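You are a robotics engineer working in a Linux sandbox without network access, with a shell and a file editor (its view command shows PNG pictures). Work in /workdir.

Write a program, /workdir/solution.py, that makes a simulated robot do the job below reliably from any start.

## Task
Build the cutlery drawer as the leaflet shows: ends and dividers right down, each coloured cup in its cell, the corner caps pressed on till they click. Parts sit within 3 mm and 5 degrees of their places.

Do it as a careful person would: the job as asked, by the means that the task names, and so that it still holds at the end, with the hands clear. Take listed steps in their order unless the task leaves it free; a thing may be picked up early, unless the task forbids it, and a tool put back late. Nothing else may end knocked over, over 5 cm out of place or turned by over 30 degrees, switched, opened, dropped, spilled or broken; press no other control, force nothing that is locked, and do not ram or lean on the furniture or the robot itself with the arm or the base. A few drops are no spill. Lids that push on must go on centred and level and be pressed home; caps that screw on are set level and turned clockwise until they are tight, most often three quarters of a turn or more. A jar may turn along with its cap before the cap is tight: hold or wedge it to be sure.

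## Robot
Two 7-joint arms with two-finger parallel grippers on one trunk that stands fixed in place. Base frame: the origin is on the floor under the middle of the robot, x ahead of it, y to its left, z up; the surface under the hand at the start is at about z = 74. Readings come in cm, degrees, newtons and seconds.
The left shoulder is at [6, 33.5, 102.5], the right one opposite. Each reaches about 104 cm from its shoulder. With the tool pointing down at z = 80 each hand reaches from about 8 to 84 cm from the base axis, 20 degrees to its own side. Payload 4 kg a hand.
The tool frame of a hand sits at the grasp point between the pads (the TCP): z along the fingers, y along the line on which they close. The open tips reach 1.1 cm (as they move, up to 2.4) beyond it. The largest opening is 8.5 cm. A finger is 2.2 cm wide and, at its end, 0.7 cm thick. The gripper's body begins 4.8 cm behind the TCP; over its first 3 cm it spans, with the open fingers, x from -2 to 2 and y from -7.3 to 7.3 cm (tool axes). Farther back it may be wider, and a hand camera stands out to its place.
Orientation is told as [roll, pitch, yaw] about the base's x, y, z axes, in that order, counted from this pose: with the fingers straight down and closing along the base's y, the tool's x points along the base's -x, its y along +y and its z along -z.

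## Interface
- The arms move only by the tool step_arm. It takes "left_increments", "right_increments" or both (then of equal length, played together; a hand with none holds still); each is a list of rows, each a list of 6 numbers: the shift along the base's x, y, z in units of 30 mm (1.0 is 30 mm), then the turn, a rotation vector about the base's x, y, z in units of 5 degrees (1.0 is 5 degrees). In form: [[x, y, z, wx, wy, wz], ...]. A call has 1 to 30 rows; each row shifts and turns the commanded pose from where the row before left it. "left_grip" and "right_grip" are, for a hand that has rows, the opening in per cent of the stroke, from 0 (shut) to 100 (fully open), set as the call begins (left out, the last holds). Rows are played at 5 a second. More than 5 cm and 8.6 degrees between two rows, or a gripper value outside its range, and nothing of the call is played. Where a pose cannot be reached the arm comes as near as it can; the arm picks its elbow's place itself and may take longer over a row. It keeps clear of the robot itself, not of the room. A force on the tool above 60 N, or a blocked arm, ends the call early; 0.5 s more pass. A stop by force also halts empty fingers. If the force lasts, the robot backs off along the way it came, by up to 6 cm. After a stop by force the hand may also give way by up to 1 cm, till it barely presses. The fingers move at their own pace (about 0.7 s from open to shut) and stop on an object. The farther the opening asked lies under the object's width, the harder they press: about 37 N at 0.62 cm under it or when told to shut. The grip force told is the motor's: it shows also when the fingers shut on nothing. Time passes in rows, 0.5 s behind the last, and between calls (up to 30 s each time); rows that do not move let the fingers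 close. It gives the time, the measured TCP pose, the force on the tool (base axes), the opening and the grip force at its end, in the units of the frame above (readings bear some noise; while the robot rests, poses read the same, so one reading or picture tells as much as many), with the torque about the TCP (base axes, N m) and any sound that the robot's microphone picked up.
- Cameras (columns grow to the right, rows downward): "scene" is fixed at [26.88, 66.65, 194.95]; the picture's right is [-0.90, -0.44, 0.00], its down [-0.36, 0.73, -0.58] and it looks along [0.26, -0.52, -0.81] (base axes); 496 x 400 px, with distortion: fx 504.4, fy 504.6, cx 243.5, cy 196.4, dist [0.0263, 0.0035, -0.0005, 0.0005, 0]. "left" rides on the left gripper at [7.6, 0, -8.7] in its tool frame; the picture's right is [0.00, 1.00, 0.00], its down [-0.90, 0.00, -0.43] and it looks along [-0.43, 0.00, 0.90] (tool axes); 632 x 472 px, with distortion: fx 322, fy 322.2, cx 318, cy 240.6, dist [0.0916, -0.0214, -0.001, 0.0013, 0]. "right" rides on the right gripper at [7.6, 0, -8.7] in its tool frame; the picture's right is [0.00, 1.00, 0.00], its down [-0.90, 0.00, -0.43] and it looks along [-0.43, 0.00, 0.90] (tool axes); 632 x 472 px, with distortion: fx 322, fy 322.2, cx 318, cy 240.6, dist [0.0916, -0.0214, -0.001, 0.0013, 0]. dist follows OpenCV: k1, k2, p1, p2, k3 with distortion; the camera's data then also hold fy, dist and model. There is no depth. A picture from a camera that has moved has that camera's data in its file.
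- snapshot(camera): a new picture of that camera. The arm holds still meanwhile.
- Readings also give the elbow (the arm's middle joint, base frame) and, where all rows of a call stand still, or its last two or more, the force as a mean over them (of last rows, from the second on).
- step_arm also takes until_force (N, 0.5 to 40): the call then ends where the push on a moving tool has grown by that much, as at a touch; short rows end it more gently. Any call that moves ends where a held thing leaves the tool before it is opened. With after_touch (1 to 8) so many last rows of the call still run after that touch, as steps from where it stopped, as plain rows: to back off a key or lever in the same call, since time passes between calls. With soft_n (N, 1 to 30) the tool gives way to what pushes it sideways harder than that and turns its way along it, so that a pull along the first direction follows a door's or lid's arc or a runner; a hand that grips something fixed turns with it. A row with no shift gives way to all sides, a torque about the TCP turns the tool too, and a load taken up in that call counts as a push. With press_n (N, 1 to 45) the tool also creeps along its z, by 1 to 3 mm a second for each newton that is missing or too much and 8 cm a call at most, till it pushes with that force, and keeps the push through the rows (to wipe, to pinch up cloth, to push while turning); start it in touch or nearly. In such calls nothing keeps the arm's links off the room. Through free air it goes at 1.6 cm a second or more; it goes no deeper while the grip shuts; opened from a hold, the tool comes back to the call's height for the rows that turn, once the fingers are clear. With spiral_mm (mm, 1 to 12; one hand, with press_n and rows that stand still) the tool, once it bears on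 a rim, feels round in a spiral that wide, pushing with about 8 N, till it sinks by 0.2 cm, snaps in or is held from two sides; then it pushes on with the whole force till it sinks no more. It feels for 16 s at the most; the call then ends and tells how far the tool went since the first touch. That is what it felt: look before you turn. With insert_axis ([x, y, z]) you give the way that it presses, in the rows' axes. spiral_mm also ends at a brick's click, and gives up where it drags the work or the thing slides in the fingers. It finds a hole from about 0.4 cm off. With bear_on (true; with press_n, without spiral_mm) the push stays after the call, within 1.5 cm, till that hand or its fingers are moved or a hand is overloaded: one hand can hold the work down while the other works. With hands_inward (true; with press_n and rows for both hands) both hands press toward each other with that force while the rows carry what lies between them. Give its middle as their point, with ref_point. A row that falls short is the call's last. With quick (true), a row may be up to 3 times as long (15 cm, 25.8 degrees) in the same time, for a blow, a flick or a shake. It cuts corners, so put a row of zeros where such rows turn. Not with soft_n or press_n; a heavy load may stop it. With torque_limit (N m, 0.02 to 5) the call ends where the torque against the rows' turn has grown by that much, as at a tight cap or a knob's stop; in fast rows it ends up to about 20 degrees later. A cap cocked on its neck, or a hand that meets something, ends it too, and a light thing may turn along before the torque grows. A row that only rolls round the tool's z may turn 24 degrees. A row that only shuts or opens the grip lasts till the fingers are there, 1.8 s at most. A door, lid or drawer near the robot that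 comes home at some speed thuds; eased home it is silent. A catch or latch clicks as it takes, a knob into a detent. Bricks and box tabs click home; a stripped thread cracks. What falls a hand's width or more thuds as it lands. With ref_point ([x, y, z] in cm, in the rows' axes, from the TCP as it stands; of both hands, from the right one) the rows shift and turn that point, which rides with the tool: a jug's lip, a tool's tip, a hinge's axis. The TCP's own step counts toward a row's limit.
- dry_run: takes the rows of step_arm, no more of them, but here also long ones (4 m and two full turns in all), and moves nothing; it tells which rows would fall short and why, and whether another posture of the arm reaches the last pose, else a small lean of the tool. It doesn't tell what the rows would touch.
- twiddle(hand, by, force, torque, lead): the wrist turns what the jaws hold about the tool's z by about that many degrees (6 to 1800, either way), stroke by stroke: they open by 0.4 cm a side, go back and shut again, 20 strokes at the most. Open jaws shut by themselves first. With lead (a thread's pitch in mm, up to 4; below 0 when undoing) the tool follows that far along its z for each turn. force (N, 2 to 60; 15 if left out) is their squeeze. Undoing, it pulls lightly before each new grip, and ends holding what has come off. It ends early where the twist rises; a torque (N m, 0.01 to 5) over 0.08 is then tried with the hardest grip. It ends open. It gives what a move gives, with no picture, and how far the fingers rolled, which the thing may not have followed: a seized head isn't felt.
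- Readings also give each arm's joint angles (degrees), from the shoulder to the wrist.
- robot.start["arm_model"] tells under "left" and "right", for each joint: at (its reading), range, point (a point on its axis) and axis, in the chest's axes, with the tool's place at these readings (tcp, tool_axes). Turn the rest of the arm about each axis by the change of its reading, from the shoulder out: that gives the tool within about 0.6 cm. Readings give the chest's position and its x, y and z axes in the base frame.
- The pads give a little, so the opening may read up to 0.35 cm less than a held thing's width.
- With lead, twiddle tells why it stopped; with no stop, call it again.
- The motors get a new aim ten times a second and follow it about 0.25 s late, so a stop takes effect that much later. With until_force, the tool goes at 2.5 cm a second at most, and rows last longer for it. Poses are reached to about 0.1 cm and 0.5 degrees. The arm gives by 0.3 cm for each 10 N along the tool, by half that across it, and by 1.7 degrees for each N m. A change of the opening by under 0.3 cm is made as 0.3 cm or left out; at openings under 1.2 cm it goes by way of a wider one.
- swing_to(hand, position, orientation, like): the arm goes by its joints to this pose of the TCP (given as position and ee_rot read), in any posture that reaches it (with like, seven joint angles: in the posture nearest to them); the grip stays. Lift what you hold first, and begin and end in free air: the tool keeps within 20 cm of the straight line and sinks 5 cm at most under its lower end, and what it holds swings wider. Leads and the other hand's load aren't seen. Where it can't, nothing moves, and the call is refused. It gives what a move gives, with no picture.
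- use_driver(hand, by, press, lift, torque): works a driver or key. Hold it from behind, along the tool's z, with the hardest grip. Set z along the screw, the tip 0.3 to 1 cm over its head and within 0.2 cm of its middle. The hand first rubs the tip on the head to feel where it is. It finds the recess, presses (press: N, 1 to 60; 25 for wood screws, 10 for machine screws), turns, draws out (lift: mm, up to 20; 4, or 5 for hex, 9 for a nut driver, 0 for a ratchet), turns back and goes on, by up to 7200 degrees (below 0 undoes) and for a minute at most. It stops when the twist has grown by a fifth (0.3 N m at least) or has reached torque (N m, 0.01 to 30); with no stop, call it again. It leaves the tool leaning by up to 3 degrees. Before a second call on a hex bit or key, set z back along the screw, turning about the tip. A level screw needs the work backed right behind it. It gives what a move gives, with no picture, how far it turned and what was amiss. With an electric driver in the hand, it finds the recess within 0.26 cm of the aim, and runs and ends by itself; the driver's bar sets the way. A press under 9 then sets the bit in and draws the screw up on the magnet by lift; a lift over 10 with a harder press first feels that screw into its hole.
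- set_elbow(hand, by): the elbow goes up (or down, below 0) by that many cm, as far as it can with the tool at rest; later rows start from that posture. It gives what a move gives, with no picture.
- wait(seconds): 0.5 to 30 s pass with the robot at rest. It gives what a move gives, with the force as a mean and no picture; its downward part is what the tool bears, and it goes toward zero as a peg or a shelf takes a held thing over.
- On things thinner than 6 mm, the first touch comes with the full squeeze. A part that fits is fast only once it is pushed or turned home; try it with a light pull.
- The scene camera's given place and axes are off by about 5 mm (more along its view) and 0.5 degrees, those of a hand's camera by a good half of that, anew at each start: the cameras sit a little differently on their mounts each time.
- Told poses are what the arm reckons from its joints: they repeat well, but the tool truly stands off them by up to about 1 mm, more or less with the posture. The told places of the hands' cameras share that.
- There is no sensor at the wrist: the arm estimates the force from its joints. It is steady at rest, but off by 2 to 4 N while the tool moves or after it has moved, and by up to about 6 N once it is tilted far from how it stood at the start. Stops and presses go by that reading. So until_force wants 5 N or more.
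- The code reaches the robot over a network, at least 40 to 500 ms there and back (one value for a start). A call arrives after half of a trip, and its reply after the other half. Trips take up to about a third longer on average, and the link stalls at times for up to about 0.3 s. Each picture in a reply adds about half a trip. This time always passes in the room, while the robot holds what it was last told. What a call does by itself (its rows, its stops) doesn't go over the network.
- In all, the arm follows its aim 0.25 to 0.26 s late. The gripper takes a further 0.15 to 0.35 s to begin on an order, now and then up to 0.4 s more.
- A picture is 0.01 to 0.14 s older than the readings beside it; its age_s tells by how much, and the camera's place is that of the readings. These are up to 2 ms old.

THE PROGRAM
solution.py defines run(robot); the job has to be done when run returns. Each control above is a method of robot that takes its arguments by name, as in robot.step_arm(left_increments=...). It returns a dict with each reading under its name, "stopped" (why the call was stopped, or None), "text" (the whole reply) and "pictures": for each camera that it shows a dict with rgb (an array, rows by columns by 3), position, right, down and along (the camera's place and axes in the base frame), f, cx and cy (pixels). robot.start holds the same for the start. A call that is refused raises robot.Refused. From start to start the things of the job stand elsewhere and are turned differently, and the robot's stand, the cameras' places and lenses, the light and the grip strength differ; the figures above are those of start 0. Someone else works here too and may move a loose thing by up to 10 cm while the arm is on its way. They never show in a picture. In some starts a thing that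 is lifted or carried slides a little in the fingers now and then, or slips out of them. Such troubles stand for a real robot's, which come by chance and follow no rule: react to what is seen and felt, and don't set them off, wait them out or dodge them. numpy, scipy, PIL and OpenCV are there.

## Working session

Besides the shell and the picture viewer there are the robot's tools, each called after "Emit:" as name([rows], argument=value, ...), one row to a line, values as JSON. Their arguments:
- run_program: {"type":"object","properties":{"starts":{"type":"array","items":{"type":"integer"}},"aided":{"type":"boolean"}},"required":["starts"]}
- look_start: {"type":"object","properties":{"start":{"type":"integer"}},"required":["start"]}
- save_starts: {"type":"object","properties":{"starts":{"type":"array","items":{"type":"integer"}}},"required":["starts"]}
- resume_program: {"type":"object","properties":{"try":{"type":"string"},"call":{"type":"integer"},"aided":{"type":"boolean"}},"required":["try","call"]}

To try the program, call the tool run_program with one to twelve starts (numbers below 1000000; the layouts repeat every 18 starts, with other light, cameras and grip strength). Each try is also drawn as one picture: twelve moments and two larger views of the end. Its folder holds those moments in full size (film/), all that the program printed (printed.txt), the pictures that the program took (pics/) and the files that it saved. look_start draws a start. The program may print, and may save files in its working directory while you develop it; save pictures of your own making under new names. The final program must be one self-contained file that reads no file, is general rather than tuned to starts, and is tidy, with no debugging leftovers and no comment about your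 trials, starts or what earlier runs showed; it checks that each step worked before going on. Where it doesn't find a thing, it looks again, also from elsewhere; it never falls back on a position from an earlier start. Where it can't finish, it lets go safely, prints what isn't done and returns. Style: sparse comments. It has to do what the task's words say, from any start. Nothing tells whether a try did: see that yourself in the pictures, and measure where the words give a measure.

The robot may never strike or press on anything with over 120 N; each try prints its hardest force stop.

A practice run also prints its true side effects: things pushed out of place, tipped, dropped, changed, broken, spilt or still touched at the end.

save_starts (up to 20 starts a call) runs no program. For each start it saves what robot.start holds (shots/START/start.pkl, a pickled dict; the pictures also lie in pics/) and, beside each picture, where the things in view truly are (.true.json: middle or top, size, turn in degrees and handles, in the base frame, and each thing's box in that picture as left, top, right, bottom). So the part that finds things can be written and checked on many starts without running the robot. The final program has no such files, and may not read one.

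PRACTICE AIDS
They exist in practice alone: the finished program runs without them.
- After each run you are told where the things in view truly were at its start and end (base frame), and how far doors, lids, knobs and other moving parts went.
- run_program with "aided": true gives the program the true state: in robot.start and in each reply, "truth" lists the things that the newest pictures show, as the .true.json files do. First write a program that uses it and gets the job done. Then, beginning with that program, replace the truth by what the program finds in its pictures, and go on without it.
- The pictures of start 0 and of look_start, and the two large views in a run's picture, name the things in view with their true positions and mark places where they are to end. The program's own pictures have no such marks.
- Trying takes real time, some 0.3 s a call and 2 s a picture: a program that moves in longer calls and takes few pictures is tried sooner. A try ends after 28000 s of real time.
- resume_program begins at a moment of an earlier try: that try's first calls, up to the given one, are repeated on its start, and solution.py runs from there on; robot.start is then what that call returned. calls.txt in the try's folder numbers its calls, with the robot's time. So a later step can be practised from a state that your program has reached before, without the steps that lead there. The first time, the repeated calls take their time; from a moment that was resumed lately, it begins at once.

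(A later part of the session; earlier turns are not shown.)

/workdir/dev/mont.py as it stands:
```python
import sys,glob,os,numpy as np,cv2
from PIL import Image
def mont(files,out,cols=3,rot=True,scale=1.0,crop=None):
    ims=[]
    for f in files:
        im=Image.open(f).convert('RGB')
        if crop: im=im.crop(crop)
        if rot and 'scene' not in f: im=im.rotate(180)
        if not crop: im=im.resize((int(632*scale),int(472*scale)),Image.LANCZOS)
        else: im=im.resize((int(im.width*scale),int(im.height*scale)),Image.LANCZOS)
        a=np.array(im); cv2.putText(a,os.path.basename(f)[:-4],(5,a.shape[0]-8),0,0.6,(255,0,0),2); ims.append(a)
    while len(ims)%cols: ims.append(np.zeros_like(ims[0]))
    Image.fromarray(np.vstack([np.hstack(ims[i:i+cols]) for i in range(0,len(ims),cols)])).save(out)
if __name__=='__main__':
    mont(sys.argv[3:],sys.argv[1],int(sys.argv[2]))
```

```bash
cd /workdir; cut -c1-200 runs/021_start8/printed.txt | grep -v "seen shell" | head -120
```

```text
found shell [57.06 -7.95 74.02] -91.94 0.91
found leaflet [ 72.16 -11.68  74.57] -89.56 0.88
found front [55.34 18.4  73.96] -104.26 0.91
found teal cup [40.48 33.93 73.99] 153.92 0.87
found yellow cup [61.52 33.18 74.  ] 97.95 0.83
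found red cup [50.06 44.78 73.98] 27.05 0.8
found long divider [37.8  -5.67 74.51] -92.4 0.94
found long divider [33.3  -5.49 74.5 ] -92.38 0.92
found cross divider [ 58.42 -38.44  74.51] 172.51 0.95
found cross divider [ 57.85 -42.91  74.49] 172.52 0.87
found back [ 54.91 -33.36  73.98] -92.22 0.94
found corner cap [30.17 19.71 74.  ] 44.91 0.94
found corner cap [40.35 23.76 73.99] 44.99 0.95
found corner cap [ 34.1  -34.55  74.  ] 45.07 0.94
found corner cap [ 41.59 -43.63  74.  ] 45.03 0.96
found long stand [35.54 -5.62 74.  ] -92.43 0.76
found short stand [ 58.14 -40.69  74.  ] 172.52 0.72
cams ('teal', 'yellow', 'red') [array([-0.1 , -0.13, -0.25, -0.13, -0.04,  0.43,  0.03]), array([-0.03,  0.12,  0.13, -0.3 , -0.38,  0.15,  0.03])]
 plan the back 3.92 3.92 right
   seen back [ 54.91 -33.39  73.98] -92.19 0.91
   seen back [ 54.89 -33.39  73.98] -92.14 0.94
   gripped 1.2 [ 0.01  0.01  0.01 -0.04  0.4   0.16]
   in hand 0.93 [-0.01 -0.05  0.02 -0.52 -0.34 -0.17] [-0.04 -0.02  0.04 -0.01  0.02  0.02]
   at 8.96 8.71 0.27 [ 0.05  0.23 -8.84  0.65  0.68 -0.2 ]
   in hand 0.89 [-0.01  0.    0.    0.04 -0.01 -0.  ] [-0.04 -0.    0.03 -0.    0.01 -0.01]
   at 7.56 7.53 0.03 [ 0.01 -0.   -7.54 -0.01 -0.09  0.13]
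   in hand 0.89 [-0.    0.01 -0.01  0.13  0.23  0.16] [-0.03  0.    0.03  0.    0.01  0.02]
   at 5.84 5.71 0.03 [ 0.01  0.02 -5.77 -0.06 -0.37 -0.06]
   in hand 0.97 [ 0.01 -0.   -0.01 -0.08  0.06  0.  ] [-0.02 -0.01  0.04 -0.01  0.01  0.05]
   at 3.09 3.08 0.04 [ 0.03  0.01 -3.09 -0.22 -0.01  0.01]
   in hand 0.96 [-0.   -0.01 -0.   -0.02  0.09 -0.  ] [-0.03  0.01  0.05 -0.02  0.02  0.04]
   at 1.65 1.62 0.06 [-0.03  0.05 -1.63  0.35  0.06 -0.02]
    right 121.4 stopped in row 10 (right hand): force  [-1.1 -2.4  0.2] 1.2
   in hand 0.95 [-0.02  0.    0.   -0.    0.06 -0.08] [-0.04  0.02  0.04 -0.04  0.03  0.07]
   at -0.03 -0.06 0.04 [ 0.03  0.02  0.04 -0.07 -0.09  0.04]
   inspect back 0.97 -0.02 0.06 [-0.05  0.03 -0.04 -0.07  0.09 -0.05]
 plan the front 0.0 0.0 left
   seen front [55.32 18.39 73.95] -104.24 0.93
   seen front [55.34 18.41 73.95] -104.16 0.9
   gripped 1.6 [-0.02  0.04 -0.05 -0.29 -0.11  0.34]
   in hand 0.96 [ 0.02  0.05 -0.05  0.31 -0.35 -0.02] [ 0.08  0.06 -0.    0.03 -0.03  0.04]
   at 8.85 8.79 0.15 [ 0.07 -0.11 -8.82 -0.26  0.18 -0.19]
   in hand 0.95 [-0.03 -0.01 -0.01 -0.05  0.01 -0.01] [ 0.05  0.02 -0.01  0.03 -0.01  0.04]
   at 7.55 7.49 0.07 [-0.04 -0.03 -7.52 -0.17  0.19 -0.16]
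   in hand 0.95 [ 0.03  0.08 -0.05  0.69 -0.23  0.07] [ 0.04  0.02 -0.04  0.05 -0.01  0.02]
   at 5.82 5.78 0.1 [-0.04 -0.06 -5.8  -0.3   0.13  0.18]
   in hand 0.98 [0.01 0.02 0.01 0.14 0.03 0.06] [ 0.04  0.03 -0.01  0.04 -0.01 -0.01]
   at 3.05 3.04 0.09 [ 0.01 -0.07 -3.04 -0.43  0.05  0.1 ]
   in hand 0.97 [-0.01  0.03 -0.01  0.2  -0.03 -0.23] [ 0.05  0.02 -0.01  0.08 -0.02  0.01]
   at 1.58 1.51 0.03 [-0.   -0.03 -1.55 -0.3  -0.21 -0.  ]
   in hand 0.96 [ 0.04  0.08  0.04  0.54 -0.04  0.06] [ 0.07  0.05  0.04  0.05 -0.04  0.02]
   at -0.04 -0.09 0.13 [-0.06 -0.11  0.06 -0.43  0.15 -0.  ]
   inspect front 0.97 -0.1 0.15 [ 0.04  0.13 -0.11  0.4   0.03  0.06]
 plan a cross divider 0.0 0.0 right
   seen cross divider [ 58.4  -38.45  74.51] 172.43 0.96
   seen cross divider [ 58.37 -38.42  74.51] 172.46 0.94
   gripped 0.6 [-0.04 -0.02  0.03  0.08 -0.02  0.26]
   in hand 0.91 [-0.   -0.02 -0.01 -0.16 -0.15 -0.04] [-0.06 -0.04  0.03 -0.01 -0.01  0.01]
   at 8.93 8.83 0.14 [-0.02  0.1  -8.88  0.02  0.29 -0.21]
   in hand 0.85 [ 0.01  0.01 -0.04  0.04  0.02 -0.03] [-0.05 -0.03  0.01 -0.   -0.01 -0.01]
   at 7.55 7.46 0.1 [ 0.06  0.04 -7.51  0.15 -0.27 -0.18]
   in hand 0.86 [-0.01  0.    0.06  0.06  0.03  0.15] [-0.08 -0.02  0.04 -0.03  0.01  0.01]
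   at 5.82 5.76 0.04 [-0.03 -0.02 -5.79 -0.01  0.19  0.08]
   in hand 0.92 [-0.01 -0.   -0.02 -0.06  0.08 -0.03] [-0.07 -0.04  0.01 -0.02  0.02  0.01]
   at 3.05 3.01 0.05 [-0.02 -0.02 -3.03 -0.06  0.1   0.12]
   in hand 0.96 [-0.02  0.01  0.02  0.11  0.04 -0.09] [-0.06 -0.03  0.02 -0.01  0.02 -0.  ]
   at 1.68 1.55 0.05 [ 0.02 -0.01 -1.61 -0.02 -0.38  0.18]
   in hand 0.96 [-0.03 -0.    0.02 -0.02  0.28 -0.13] [-0.07 -0.04  0.02 -0.02  0.03  0.  ]
   at 0.04 -0.04 0.06 [-0.   -0.05  0.   -0.15 -0.2  -0.02]
   inspect cross divider 0.96 0.0 0.09 [ 0.01  0.07 -0.03  0.5   0.18 -0.08]
 plan a cross divider 0.0 0.0 right
   seen cross divider [ 57.81 -42.91  74.49] 172.49 0.93
   seen cross divider [ 57.78 -42.88  74.5 ] 172.45 0.96
   gripped 0.6 [-0.01  0.02  0.01  0.    0.1   0.15]
   in hand 0.96 [ 0.04 -0.01  0.04 -0.04 -0.05 -0.07] [-0.03 -0.03  0.06 -0.02 -0.03 -0.  ]
   at 9.01 8.95 0.07 [-0.07  0.   -8.98  0.05 -0.18  0.02]
   in hand 0.97 [-0.    0.    0.01  0.02  0.04 -0.02] [-0.04 -0.02  0.03 -0.01 -0.03  0.02]
   at 7.56 7.49 0.07 [ 0.07  0.02 -7.52  0.02 -0.22  0.05]
   in hand 0.95 [-0.    0.02  0.01  0.14  0.02  0.02] [-0.04 -0.03  0.01  0.   -0.01  0.01]
   at 5.77 5.71 0.04 [-0.01 -0.03 -5.74 -0.3   0.18  0.04]
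   in hand 0.98 [-0.01 -0.02 -0.   -0.19  0.04 -0.02] [-0.02 -0.04 -0.01 -0.01  0.01 -0.  ]
   at 3.18 3.11 0.03 [-0.02 -0.02 -3.14  0.51 -0.21  0.05]
   in hand 0.96 [ 0.01 -0.01  0.02 -0.03 -0.03 -0.05] [ 0.   -0.05  0.02 -0.02 -0.01 -0.01]
   at 1.63 1.57 0.47 [ 0.01  0.46 -1.6  -0.04  0.18  0.04]
    right 284.0 stopped in row 8 (right hand): force  [-0.2 -1.4  1.6] 0.6
   in hand 0.87 [-0.03 -0.01 -0.02 -0.06  0.14  0.06] [-0.02 -0.06  0.   -0.03  0.01  0.02]
   at 0.22 0.21 0.02 [ 0.01 -0.02 -0.22  0.25 -0.01  0.  ]
   in hand 0.98 [-0.    0.02 -0.    0.13  0.   -0.05] [-0.01 -0.03  0.01 -0.02  0.    0.01]
   at 1.17 1.16 0.05 [ 0.01 -0.04 -1.16  0.09 -0.06  0.09]
    right 290.2 stopped in row 9 (right hand): force  [ 0.3 -1.8 -0.5] 0.6
   in hand 0.95 [ 0.   -0.01  0.02 -0.07  0.08  0.01] [-0.03 -0.04  0.02 -0.03  0.01  0.02]
   at 0.02 -0.03 0.02 [-0.   -0.01  0.    0.17 -0.15  0.1 ]
   inspect cross divider 0.98 -0.02 0.03 [ 0.01  0.02 -0.03  0.29  0.06 -0.08]
 plan a long divider 0.01 0.01 right
   seen long divider [37.81 -5.74 74.5 ] -92.39 0.88
   seen long divider [37.82 -5.74 74.51] -92.35 0.96
   gripped 0.6 [-0.02  0.01  0.04 -0.    0.1   0.45]
   in hand 0.94 [ 0.02  0.15  0.07 -0.02 -0.3  -0.23] [ 0.01 -0.03  0.09 -0.01 -0.03  0.  ]
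   at 9.05 8.95 0.12 [-0.   -0.12 -9.   -0.14  0.33  0.02]
   in hand 0.93 [-0.02 -0.02  0.    0.03  0.18  0.02] [ 0.01 -0.03  0.1  -0.01 -0.04  0.  ]
   at 7.52 7.5 0.04 [ 0.03  0.02 -7.51 -0.03 -0.36 -0.02]
   in hand 0.92 [ 0.01  0.01  0.   -0.07 -0.03 -0.03] [-0.   -0.05  0.1  -0.04 -0.03  0.01]
   at 5.78 5.65 0.06 [-0.04 -0.03 -5.72 -0.2   0.18  0.06]
   in hand 0.96 [ 0.01  0.    0.   -0.1  -0.08  0.01] [ 0.02 -0.03  0.1  -0.02 -0.05  0.02]
   at 3.15 3.11 0.07 [ 0.02 -0.01 -3.13  0.07 -0.18  0.13]
   in hand 0.94 [-0.01  0.02 -0.   -0.17  0.13 -0.03] [ 0.02 -0.06  0.02 -0.04 -0.04  0.02]
   at 1.76 1.48 0.06 [-0.01 -0.06 -1.62  0.43  0.04  0.05]
   in hand 0.92 [ 0.01 -0.   -0.04 -0.08  0.01 -0.05] [ 0.02 -0.    0.06  0.01 -0.05  0.01]
   at -0.02 -0.04 0.04 [-0.03  0.02  0.03  0.04  0.15  0.02]
   inspect long divider 0.92 -0.0 0.08 [ 0.05 -0.   -0.03  0.06 -0.3   0.1 ]
 plan a long divider 0.0 0.0 left
   seen long divider [33.3  -5.45 74.5 ] -92.57 0.84
   seen long divider [33.32 -5.45 74.5 ] -92.5 0.92
   gripped 0.6 [-0.03  0.03  0.   -0.33 -0.08  0.1 ]
    short ['left hand out of reach, approached as far as the arm can: row 6 (row 6: the arm would meet the other arm; short by 3.6 cm and 0.0 degrees)'] [45.7, 46.8, 5.1, 68.6, -3.6, 64.2, 51.7]
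    travel miss left [ 4.48 -0.25  1.38 -0.15  0.64  0.57] 128.3 (65.32766419610878, np.float64(72.77528398866475), np.float64(128.9089785695356))
    short ['left hand out of reach, approached as far as the arm can: row 1 (row 1: the arm would meet the other arm; short by 2.3 cm and 0.0 degrees)'] [45.7, 46.7, 5.1, 68.6, -3.6, 64.3, 51.7]
    travel miss left [ 4.48 -0.26  1.37 -0.15  0.64  0.57] 128.3 (65.32766419610878, np.float64(72.77528398866475), np.float64(128.9089785695356))
    short ['left hand out of reach, approached as far as the arm can: row 1 (row 1: the arm would meet the other arm; short by 2.3 cm and 0.0 degrees)'] [45.7, 46.8, 5.1, 68.6, -3.6, 64.3, 51.7]
    travel miss left [ 4.48 -0.26  1.37 -0.15  0.64  0.57] 128.3 (65.32766419610878, np.float64(72.77528398866475), np.float64(128.9089785695356))
```

View /workdir/runs/021_start8/film.png

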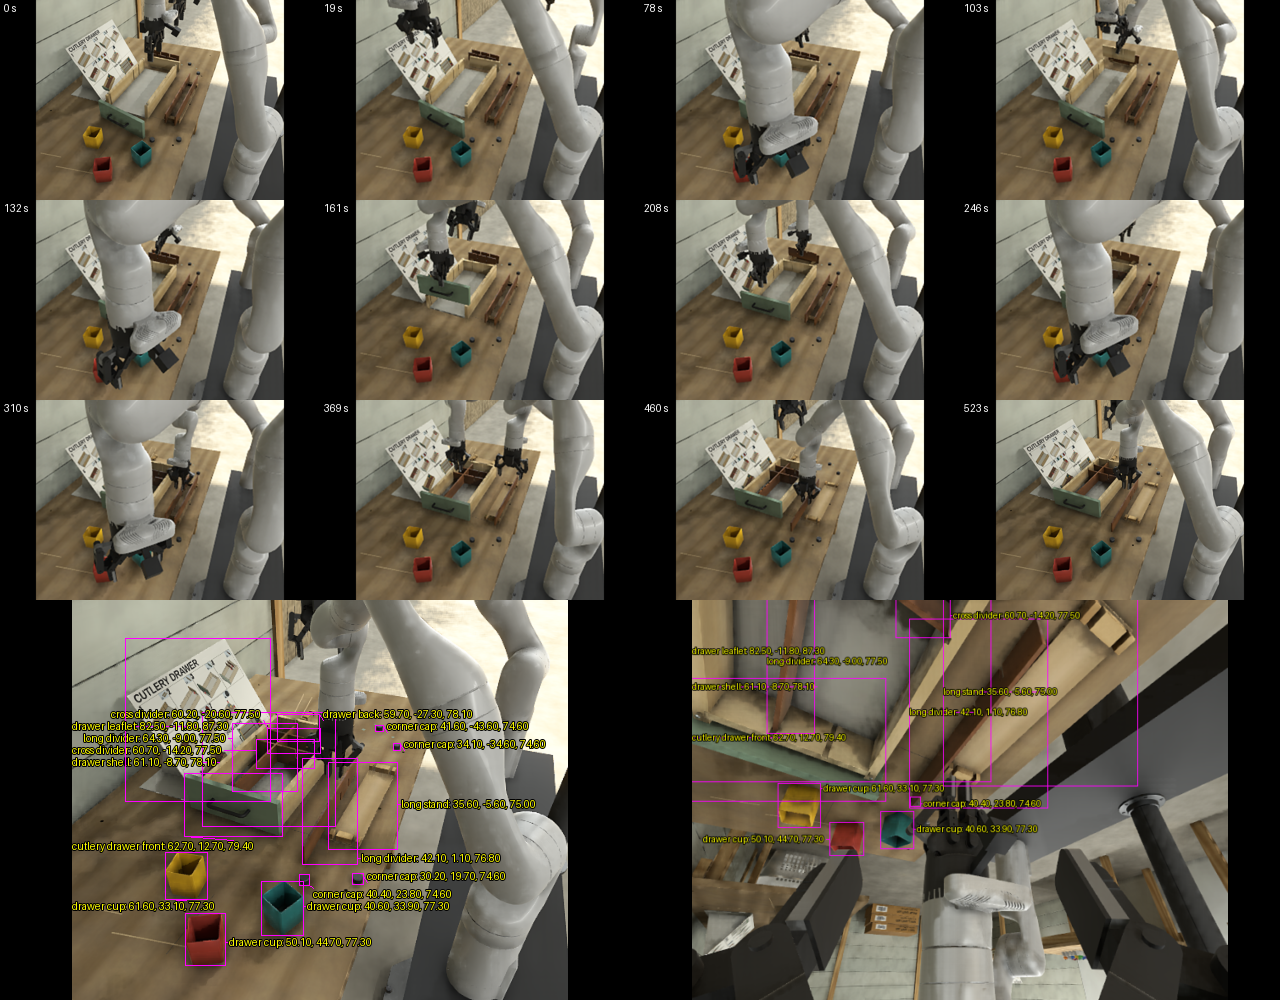

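```bash
cd /workdir; grep -n "seen shell" runs/021_start8/printed.txt | awk '{print $1,$4,$5,$6,$7,$8,$9}' | tr '\n' ';' | cut -c1-2500; echo; cut -c1-220 runs/021_start8/printed.txt | grep -v "seen shell" | sed -n 121,135p; ls runs/021_start8/pics | wc -l
```

```text
23: [57.04 -7.9 74.04] -91.96 0.91 ;26: [57.05 -7.88 74.02] -92.03 0.91 ;29: [57.05 -7.88 74.04] -92.01 0.91 ;32: [57.06 -7.83 74.04] -92.01 0.91 ;35: [57.05 -7.81 74.05] -92.04 0.87 ;39: [57.06 -7.79 74.03] -92.01 0.83 ;42: [57.04 -7.85 74.04] -91.95 0.94 ;48: [57.1 -7.96 74.03] -91.94 0.89 ;51: [57.08 -7.99 74.02] -91.88 0.93 ;54: [57.07 -7.96 74. ] -91.93 0.98;57: [57.04 -7.93 74. ] -91.93 0.95;60: [57.03 -7.9 73.98] -92.07 0.96 ;63: [57.02 -8. 74. ] -91.9 0.91;66: [57.03 -8. 74.02] -91.89 0.92 ;72: [57.04 -7.96 74.03] -91.8 0.94 ;75: [57.05 -7.93 74.01] -91.82 0.95 ;78: [57.02 -7.94 74.05] -91.84 0.93 ;81: [57.02 -7.97 74.02] -91.84 0.83 ;84: [57.03 -7.94 74. ] -91.79 0.82;87: [57.02 -7.95 74.03] -91.83 0.82 ;90: [57.08 -7.92 74.02] -91.84 0.97 ;96: [57.07 -7.95 74.07] -91.86 0.91 ;99: [57.07 -7.94 74.04] -91.84 0.95 ;102: [57.05 -7.96 74.04] -91.85 0.93 ;105: [57.07 -7.96 74.01] -91.86 0.95 ;108: [57.11 -7.48 74.02] -91.86 0.87 ;112: [57.07 -7.78 74.01] -91.93 0.83 ;115: [57.08 -7.88 74.03] -91.86 0.77 ;119: [57.06 -7.9 74.04] -91.85 0.9 ;122: [57.09 -7.85 74.04] -91.87 0.92 ;128: [57.1 -7.86 74.03] -91.84 0.91 ;131: [57.11 -7.85 74.05] -91.87 0.83 ;134: [57.09 -7.89 74.05] -91.85 0.93 ;137: [57.11 -7.88 74.06] -91.88 0.81 ;140: [57.09 -7.92 74.01] -91.82 0.87 ;143: [57.1 -7.84 74.05] -91.81 0.72 ;146: [57.09 -7.87 74.02] -91.85 0.91 ;

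a long divider: the left hand does not get there
    left 387.3 stopped in row 11 (left hand): the arm was blocked (hand on the other arm); the commanded pose is now the measured one  [ 1.2  0.6 -3.4] 0.6
    short ['right hand out of reach, approached as far as the arm can: row 13 (row 13: joint 6 at its end (1 is at the shoulder); short by 2.3 cm and 0.0 degrees)'] [14.1, 29.8, -24.3, 35.2, 10.7, 117.5, 57.2]
    travel miss right [-25.99   7.42 -16.09 -20.25 -31.69 109.36] 237.2 (37.76631257230953, np.float64(58.99905872678351), np.float64(282.24621091683554))
    short ['right hand out of reach, approached as far as the arm can: row 1 (row 1: joint 6 at its end (1 is at the shoulder); short by 1.8 cm and 0.0 degrees)'] [18.9, 28.9, -10.8, 34.7, 3.4, 117.8, 60.9]
    travel miss right [-25.95   7.44 -16.35 -20.25 -31.69 109.36] 240.9 (37.76631257230953, np.float64(58.99905872678351), np.float64(282.24621091683554))
    short ['right hand out of reach, approached as far as the arm can: row 1 (row 1: joint 6 at its end (1 is at the shoulder); short by 1.8 cm and 0.0 degrees)'] [20.6, 28.0, -6.2, 35.5, 0.9, 117.2, 62.1]
    travel miss right [-25.81   7.5  -16.59 -20.85 -31.53 109.19] 242.1 (37.76631257230953, np.float64(58.99905872678351), np.float64(282.24621091683554))
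   in hand 0.72 [-0.02  0.27 -0.27  9.74 -0.06 -0.06] [ 0.01 -0.   -0.   -0.   -0.01 -0.03]
 plan a long divider 0.0 0.0 left
   seen long divider [42.04  1.11 74.  ] -92.73 0.97
   seen long divider [42.03  1.11 74.  ] -92.57 0.91
   gripped 0.6 [-0.04  0.06  0.02 -0.2  -0.09  0.13]
    short ['left hand out of reach, approached as far as the arm can: row 3 (row 3: the arm would meet the other arm; short by 3.0 cm and 0.0 degrees)'] [44.6, 44.3, 7.2, 76.8, -6.1, 59.5, 55.9]
    travel miss left [ 5.34 -3.9   2.74  0.09 -0.2   0.37] 124.1 (65.38707655507176, np.float64(72.9740128378837), np.float64(128.92231452246122))
226
```

```bash
cd /workdir; ls runs/021_start8/pics/*.png | tail -22 | xargs -n1 basename | tr '\n' ' '; python3 dev/mont.py pics/z.png 3 $(ls runs/021_start8/pics/*.png | tail -17 | head -9); ls -la --time-style=full-iso runs/021_start8/ solution.py
```

```text
208_right.png 209_left.png 211_right.png 212_left.png 215_left.png 216_right.png 220_left.png 222_left.png 236_left.png 237_right.png 245_left.png 247_left.png 261_left.png 262_right.png 269_left.png 271_left.png 285_left.png 286_right.png 294_left.png 296_left.png 307_left.png 308_right.png -rw-r--r-- 1 agent agent 69968 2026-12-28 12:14:48.603431838 +0000 solution.py

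runs/021_start8/:
total 1548
drwxr-xr-x  4 agent agent    4096 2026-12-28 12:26:40.415465867 +0000 .
drwxr-xr-x 36 agent agent    4096 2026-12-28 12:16:48.815437585 +0000 ..
-rw-r--r--  1 agent agent    5651 1970-01-01 00:00:00.000000000 +0000 calls.txt
drwxr-xr-x  2 agent agent    4096 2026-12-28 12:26:40.071465851 +0000 film
-rw-r--r--  1 agent agent 1451375 1970-01-01 00:00:00.000000000 +0000 film.png
drwxr-xr-x  2 agent agent   12288 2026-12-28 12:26:20.744943819 +0000 pics
-rw-r--r--  1 agent agent   18543 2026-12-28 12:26:21.279464952 +0000 printed.txt
-rw-r--r--  1 agent agent   69968 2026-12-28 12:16:48.827396496 +0000 solution.py
```

View /workdir/pics/z.png

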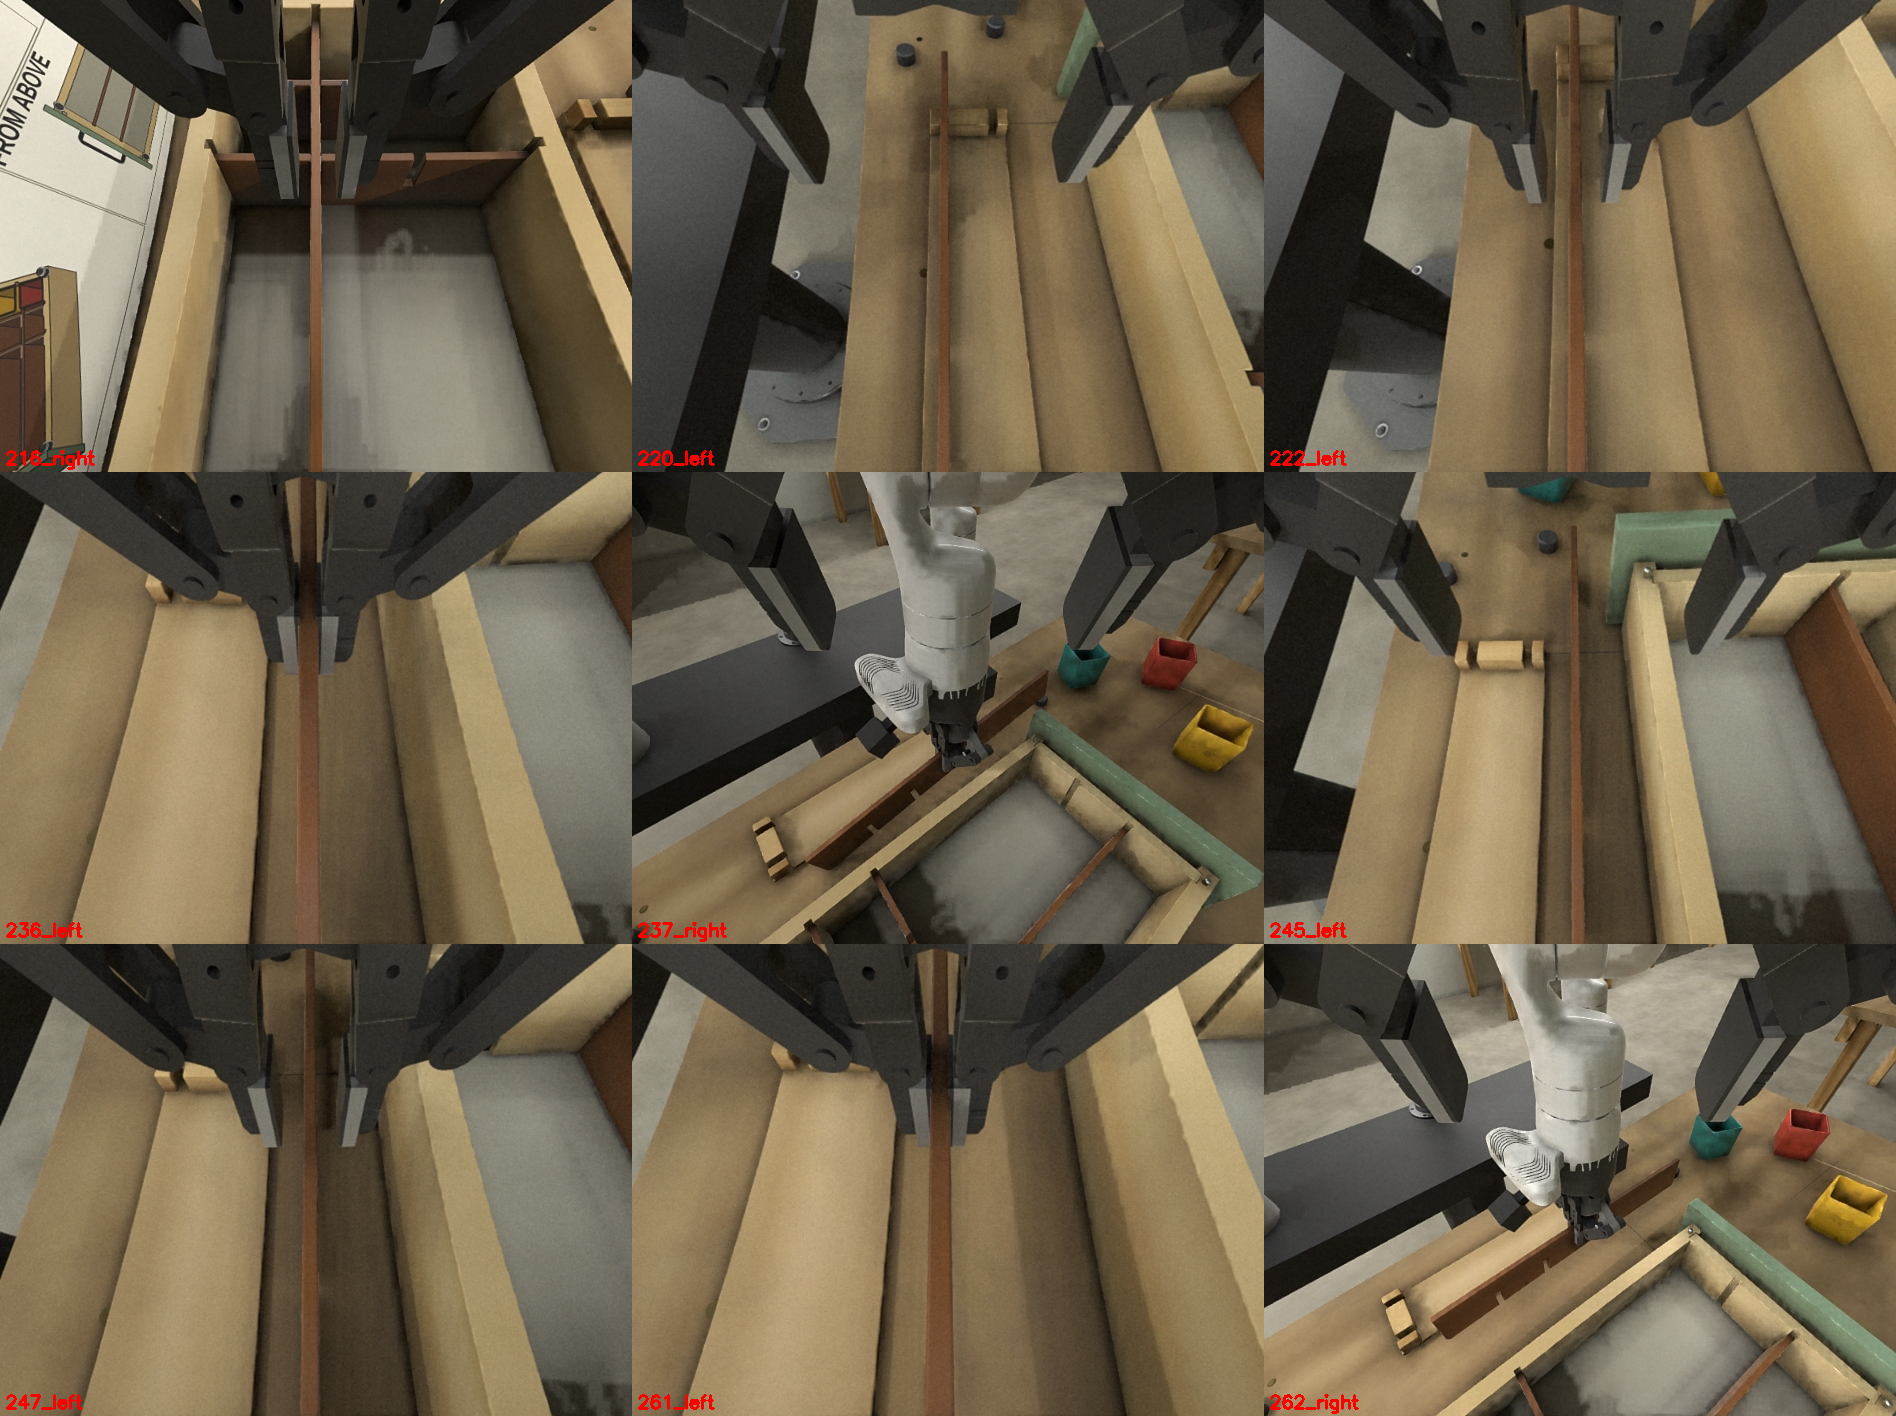

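```bash
cd /workdir/dev; cat > ../solution.py <<'E'
def run(robot):
    for rows in ([[0.5,0,0,0,0,0]]*3, [[3,0,0,0,0,0]]*5+[[-3,0,0,0,0,0]]*4, [[0,-4,0,0,0,0]]*5, [[0,0,0,0,0,8]]*6,[[0,0,0,0,4,0]]*6):
        r=robot.dry_run(left_increments=rows); print({k:v for k,v in r.items() if k!='pictures'})
E
```

```text
(no output)
```

Emit:
resume_program(try="021_start8", call=1)

```text
start 8: the program ran to its end; ended at 5 s after 5 calls; force stops 0; side effects: none; picture: runs/022_start8/film.png
truly, at the start (base frame, cm): drawer shell middle [57.1, -8.0, 78.1], turned -92.0 degrees; drawer back middle [54.9, -33.3, 77.3], turned -92.0 degrees; cutlery drawer front middle [56.1, 21.2, 78.6], turned -104.0 degrees; cross divider middle [58.4, -38.4, 77.2], turned -8.0 degrees; long divider middle [33.3, -5.5, 77.2], turned -92.0 degrees; cross divider middle [57.8, -42.9, 77.2], turned -8.0 degrees; long divider middle [37.8, -5.7, 77.2], turned -92.0 degrees; drawer cup middle [50.1, 44.7, 77.3], turned 117.0 degrees; drawer cup middle [61.6, 33.1, 77.3], turned -82.0 degrees; drawer cup middle [40.6, 33.9, 77.3], turned -116.0 degrees; corner cap middle [40.4, 23.8, 74.6], turned -152.0 degrees; corner cap middle [30.2, 19.7, 74.6], turned 170.0 degrees; corner cap middle [34.1, -34.6, 74.6], turned 43.0 degrees; corner cap middle [41.6, -43.6, 74.6], turned -22.0 degrees; long stand middle [35.6, -5.6, 75.0], turned -92.0 degrees; short stand middle [58.1, -40.7, 75.0], turned -8.0 degrees
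truly, at the end (base frame, cm): drawer shell middle [57.1, -8.0, 78.1], turned -92.0 degrees; drawer back middle [54.9, -33.3, 77.3], turned -92.0 degrees; cutlery drawer front middle [56.1, 21.2, 78.6], turned -104.0 degrees; cross divider middle [58.4, -38.4, 77.2], turned -8.0 degrees; long divider middle [33.3, -5.5, 77.2], turned -92.0 degrees; cross divider middle [57.8, -42.9, 77.2], turned -8.0 degrees; long divider middle [37.8, -5.7, 77.2], turned -92.0 degrees; drawer cup middle [50.1, 44.7, 77.3], turned 117.0 degrees; drawer cup middle [61.6, 33.1, 77.3], turned -82.0 degrees; drawer cup middle [40.6, 33.9, 77.3], turned -116.0 degrees; corner cap middle [40.4, 23.8, 74.6], turned -152.0 degrees; corner cap middle [30.2, 19.7, 74.6], turned 170.0 degrees; corner cap middle [34.1, -34.6, 74.6], turned 43.0 degrees; corner cap middle [41.6, -43.6, 74.6], turned -22.0 degrees; long stand middle [35.6, -5.6, 75.0], turned -92.0 degrees
{'stopped': None, 'text': 'every row is in reach', 'every row is in reach': ''}
{'stopped': None, 'text': 'left hand would fall short: row 3, 4, 5, 6, 7, 8 (row 3: joint 4, 6 at its end (1 is at the shoulder); short by 6.1 cm and 0.0 degrees; another posture of the arm reaches the last pose)', 'left hand would fall short': 'row 3, 4, 5, 6, 7, 8 (row 3: joint 4, 6 at its end (1 is at the shoulder); short by 6.1 cm and 0.0 degrees; another posture of the arm reaches the last pose)'}
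{'stopped': None, 'text': 'left hand would fall short: row 3, 4, 5 (row 3: joint 4 at its end (1 is at the shoulder); short by 9.4 cm and 0.0 degrees; no clear posture reaches the last pose from here)', 'left hand would fall short': 'row 3, 4, 5 (row 3: joint 4 at its end (1 is at the shoulder); short by 9.4 cm and 0.0 degrees; no clear posture reaches the last pose from here)'}
{'stopped': None, 'text': 'every row is in reach', 'every row is in reach': ''}
{'stopped': None, 'text': 'left hand would fall short: row 2, 3, 4, 5, 6 (row 2: joint 6 at its end (1 is at the shoulder); short by 0.0 cm and 6.0 degrees; no clear posture reaches the last pose from here; it does with the tool turned by [5.0, 11.0, 9.0] degrees about the base axes)', 'left hand would fall short': 'row 2, 3, 4, 5, 6 (row 2: joint 6 at its end (1 is at the shoulder); short by 0.0 cm and 6.0 degrees; no clear posture reaches the last pose from here; it does with the tool turned by [5.0, 11.0, 9.0] degrees about the base axes)'}
```

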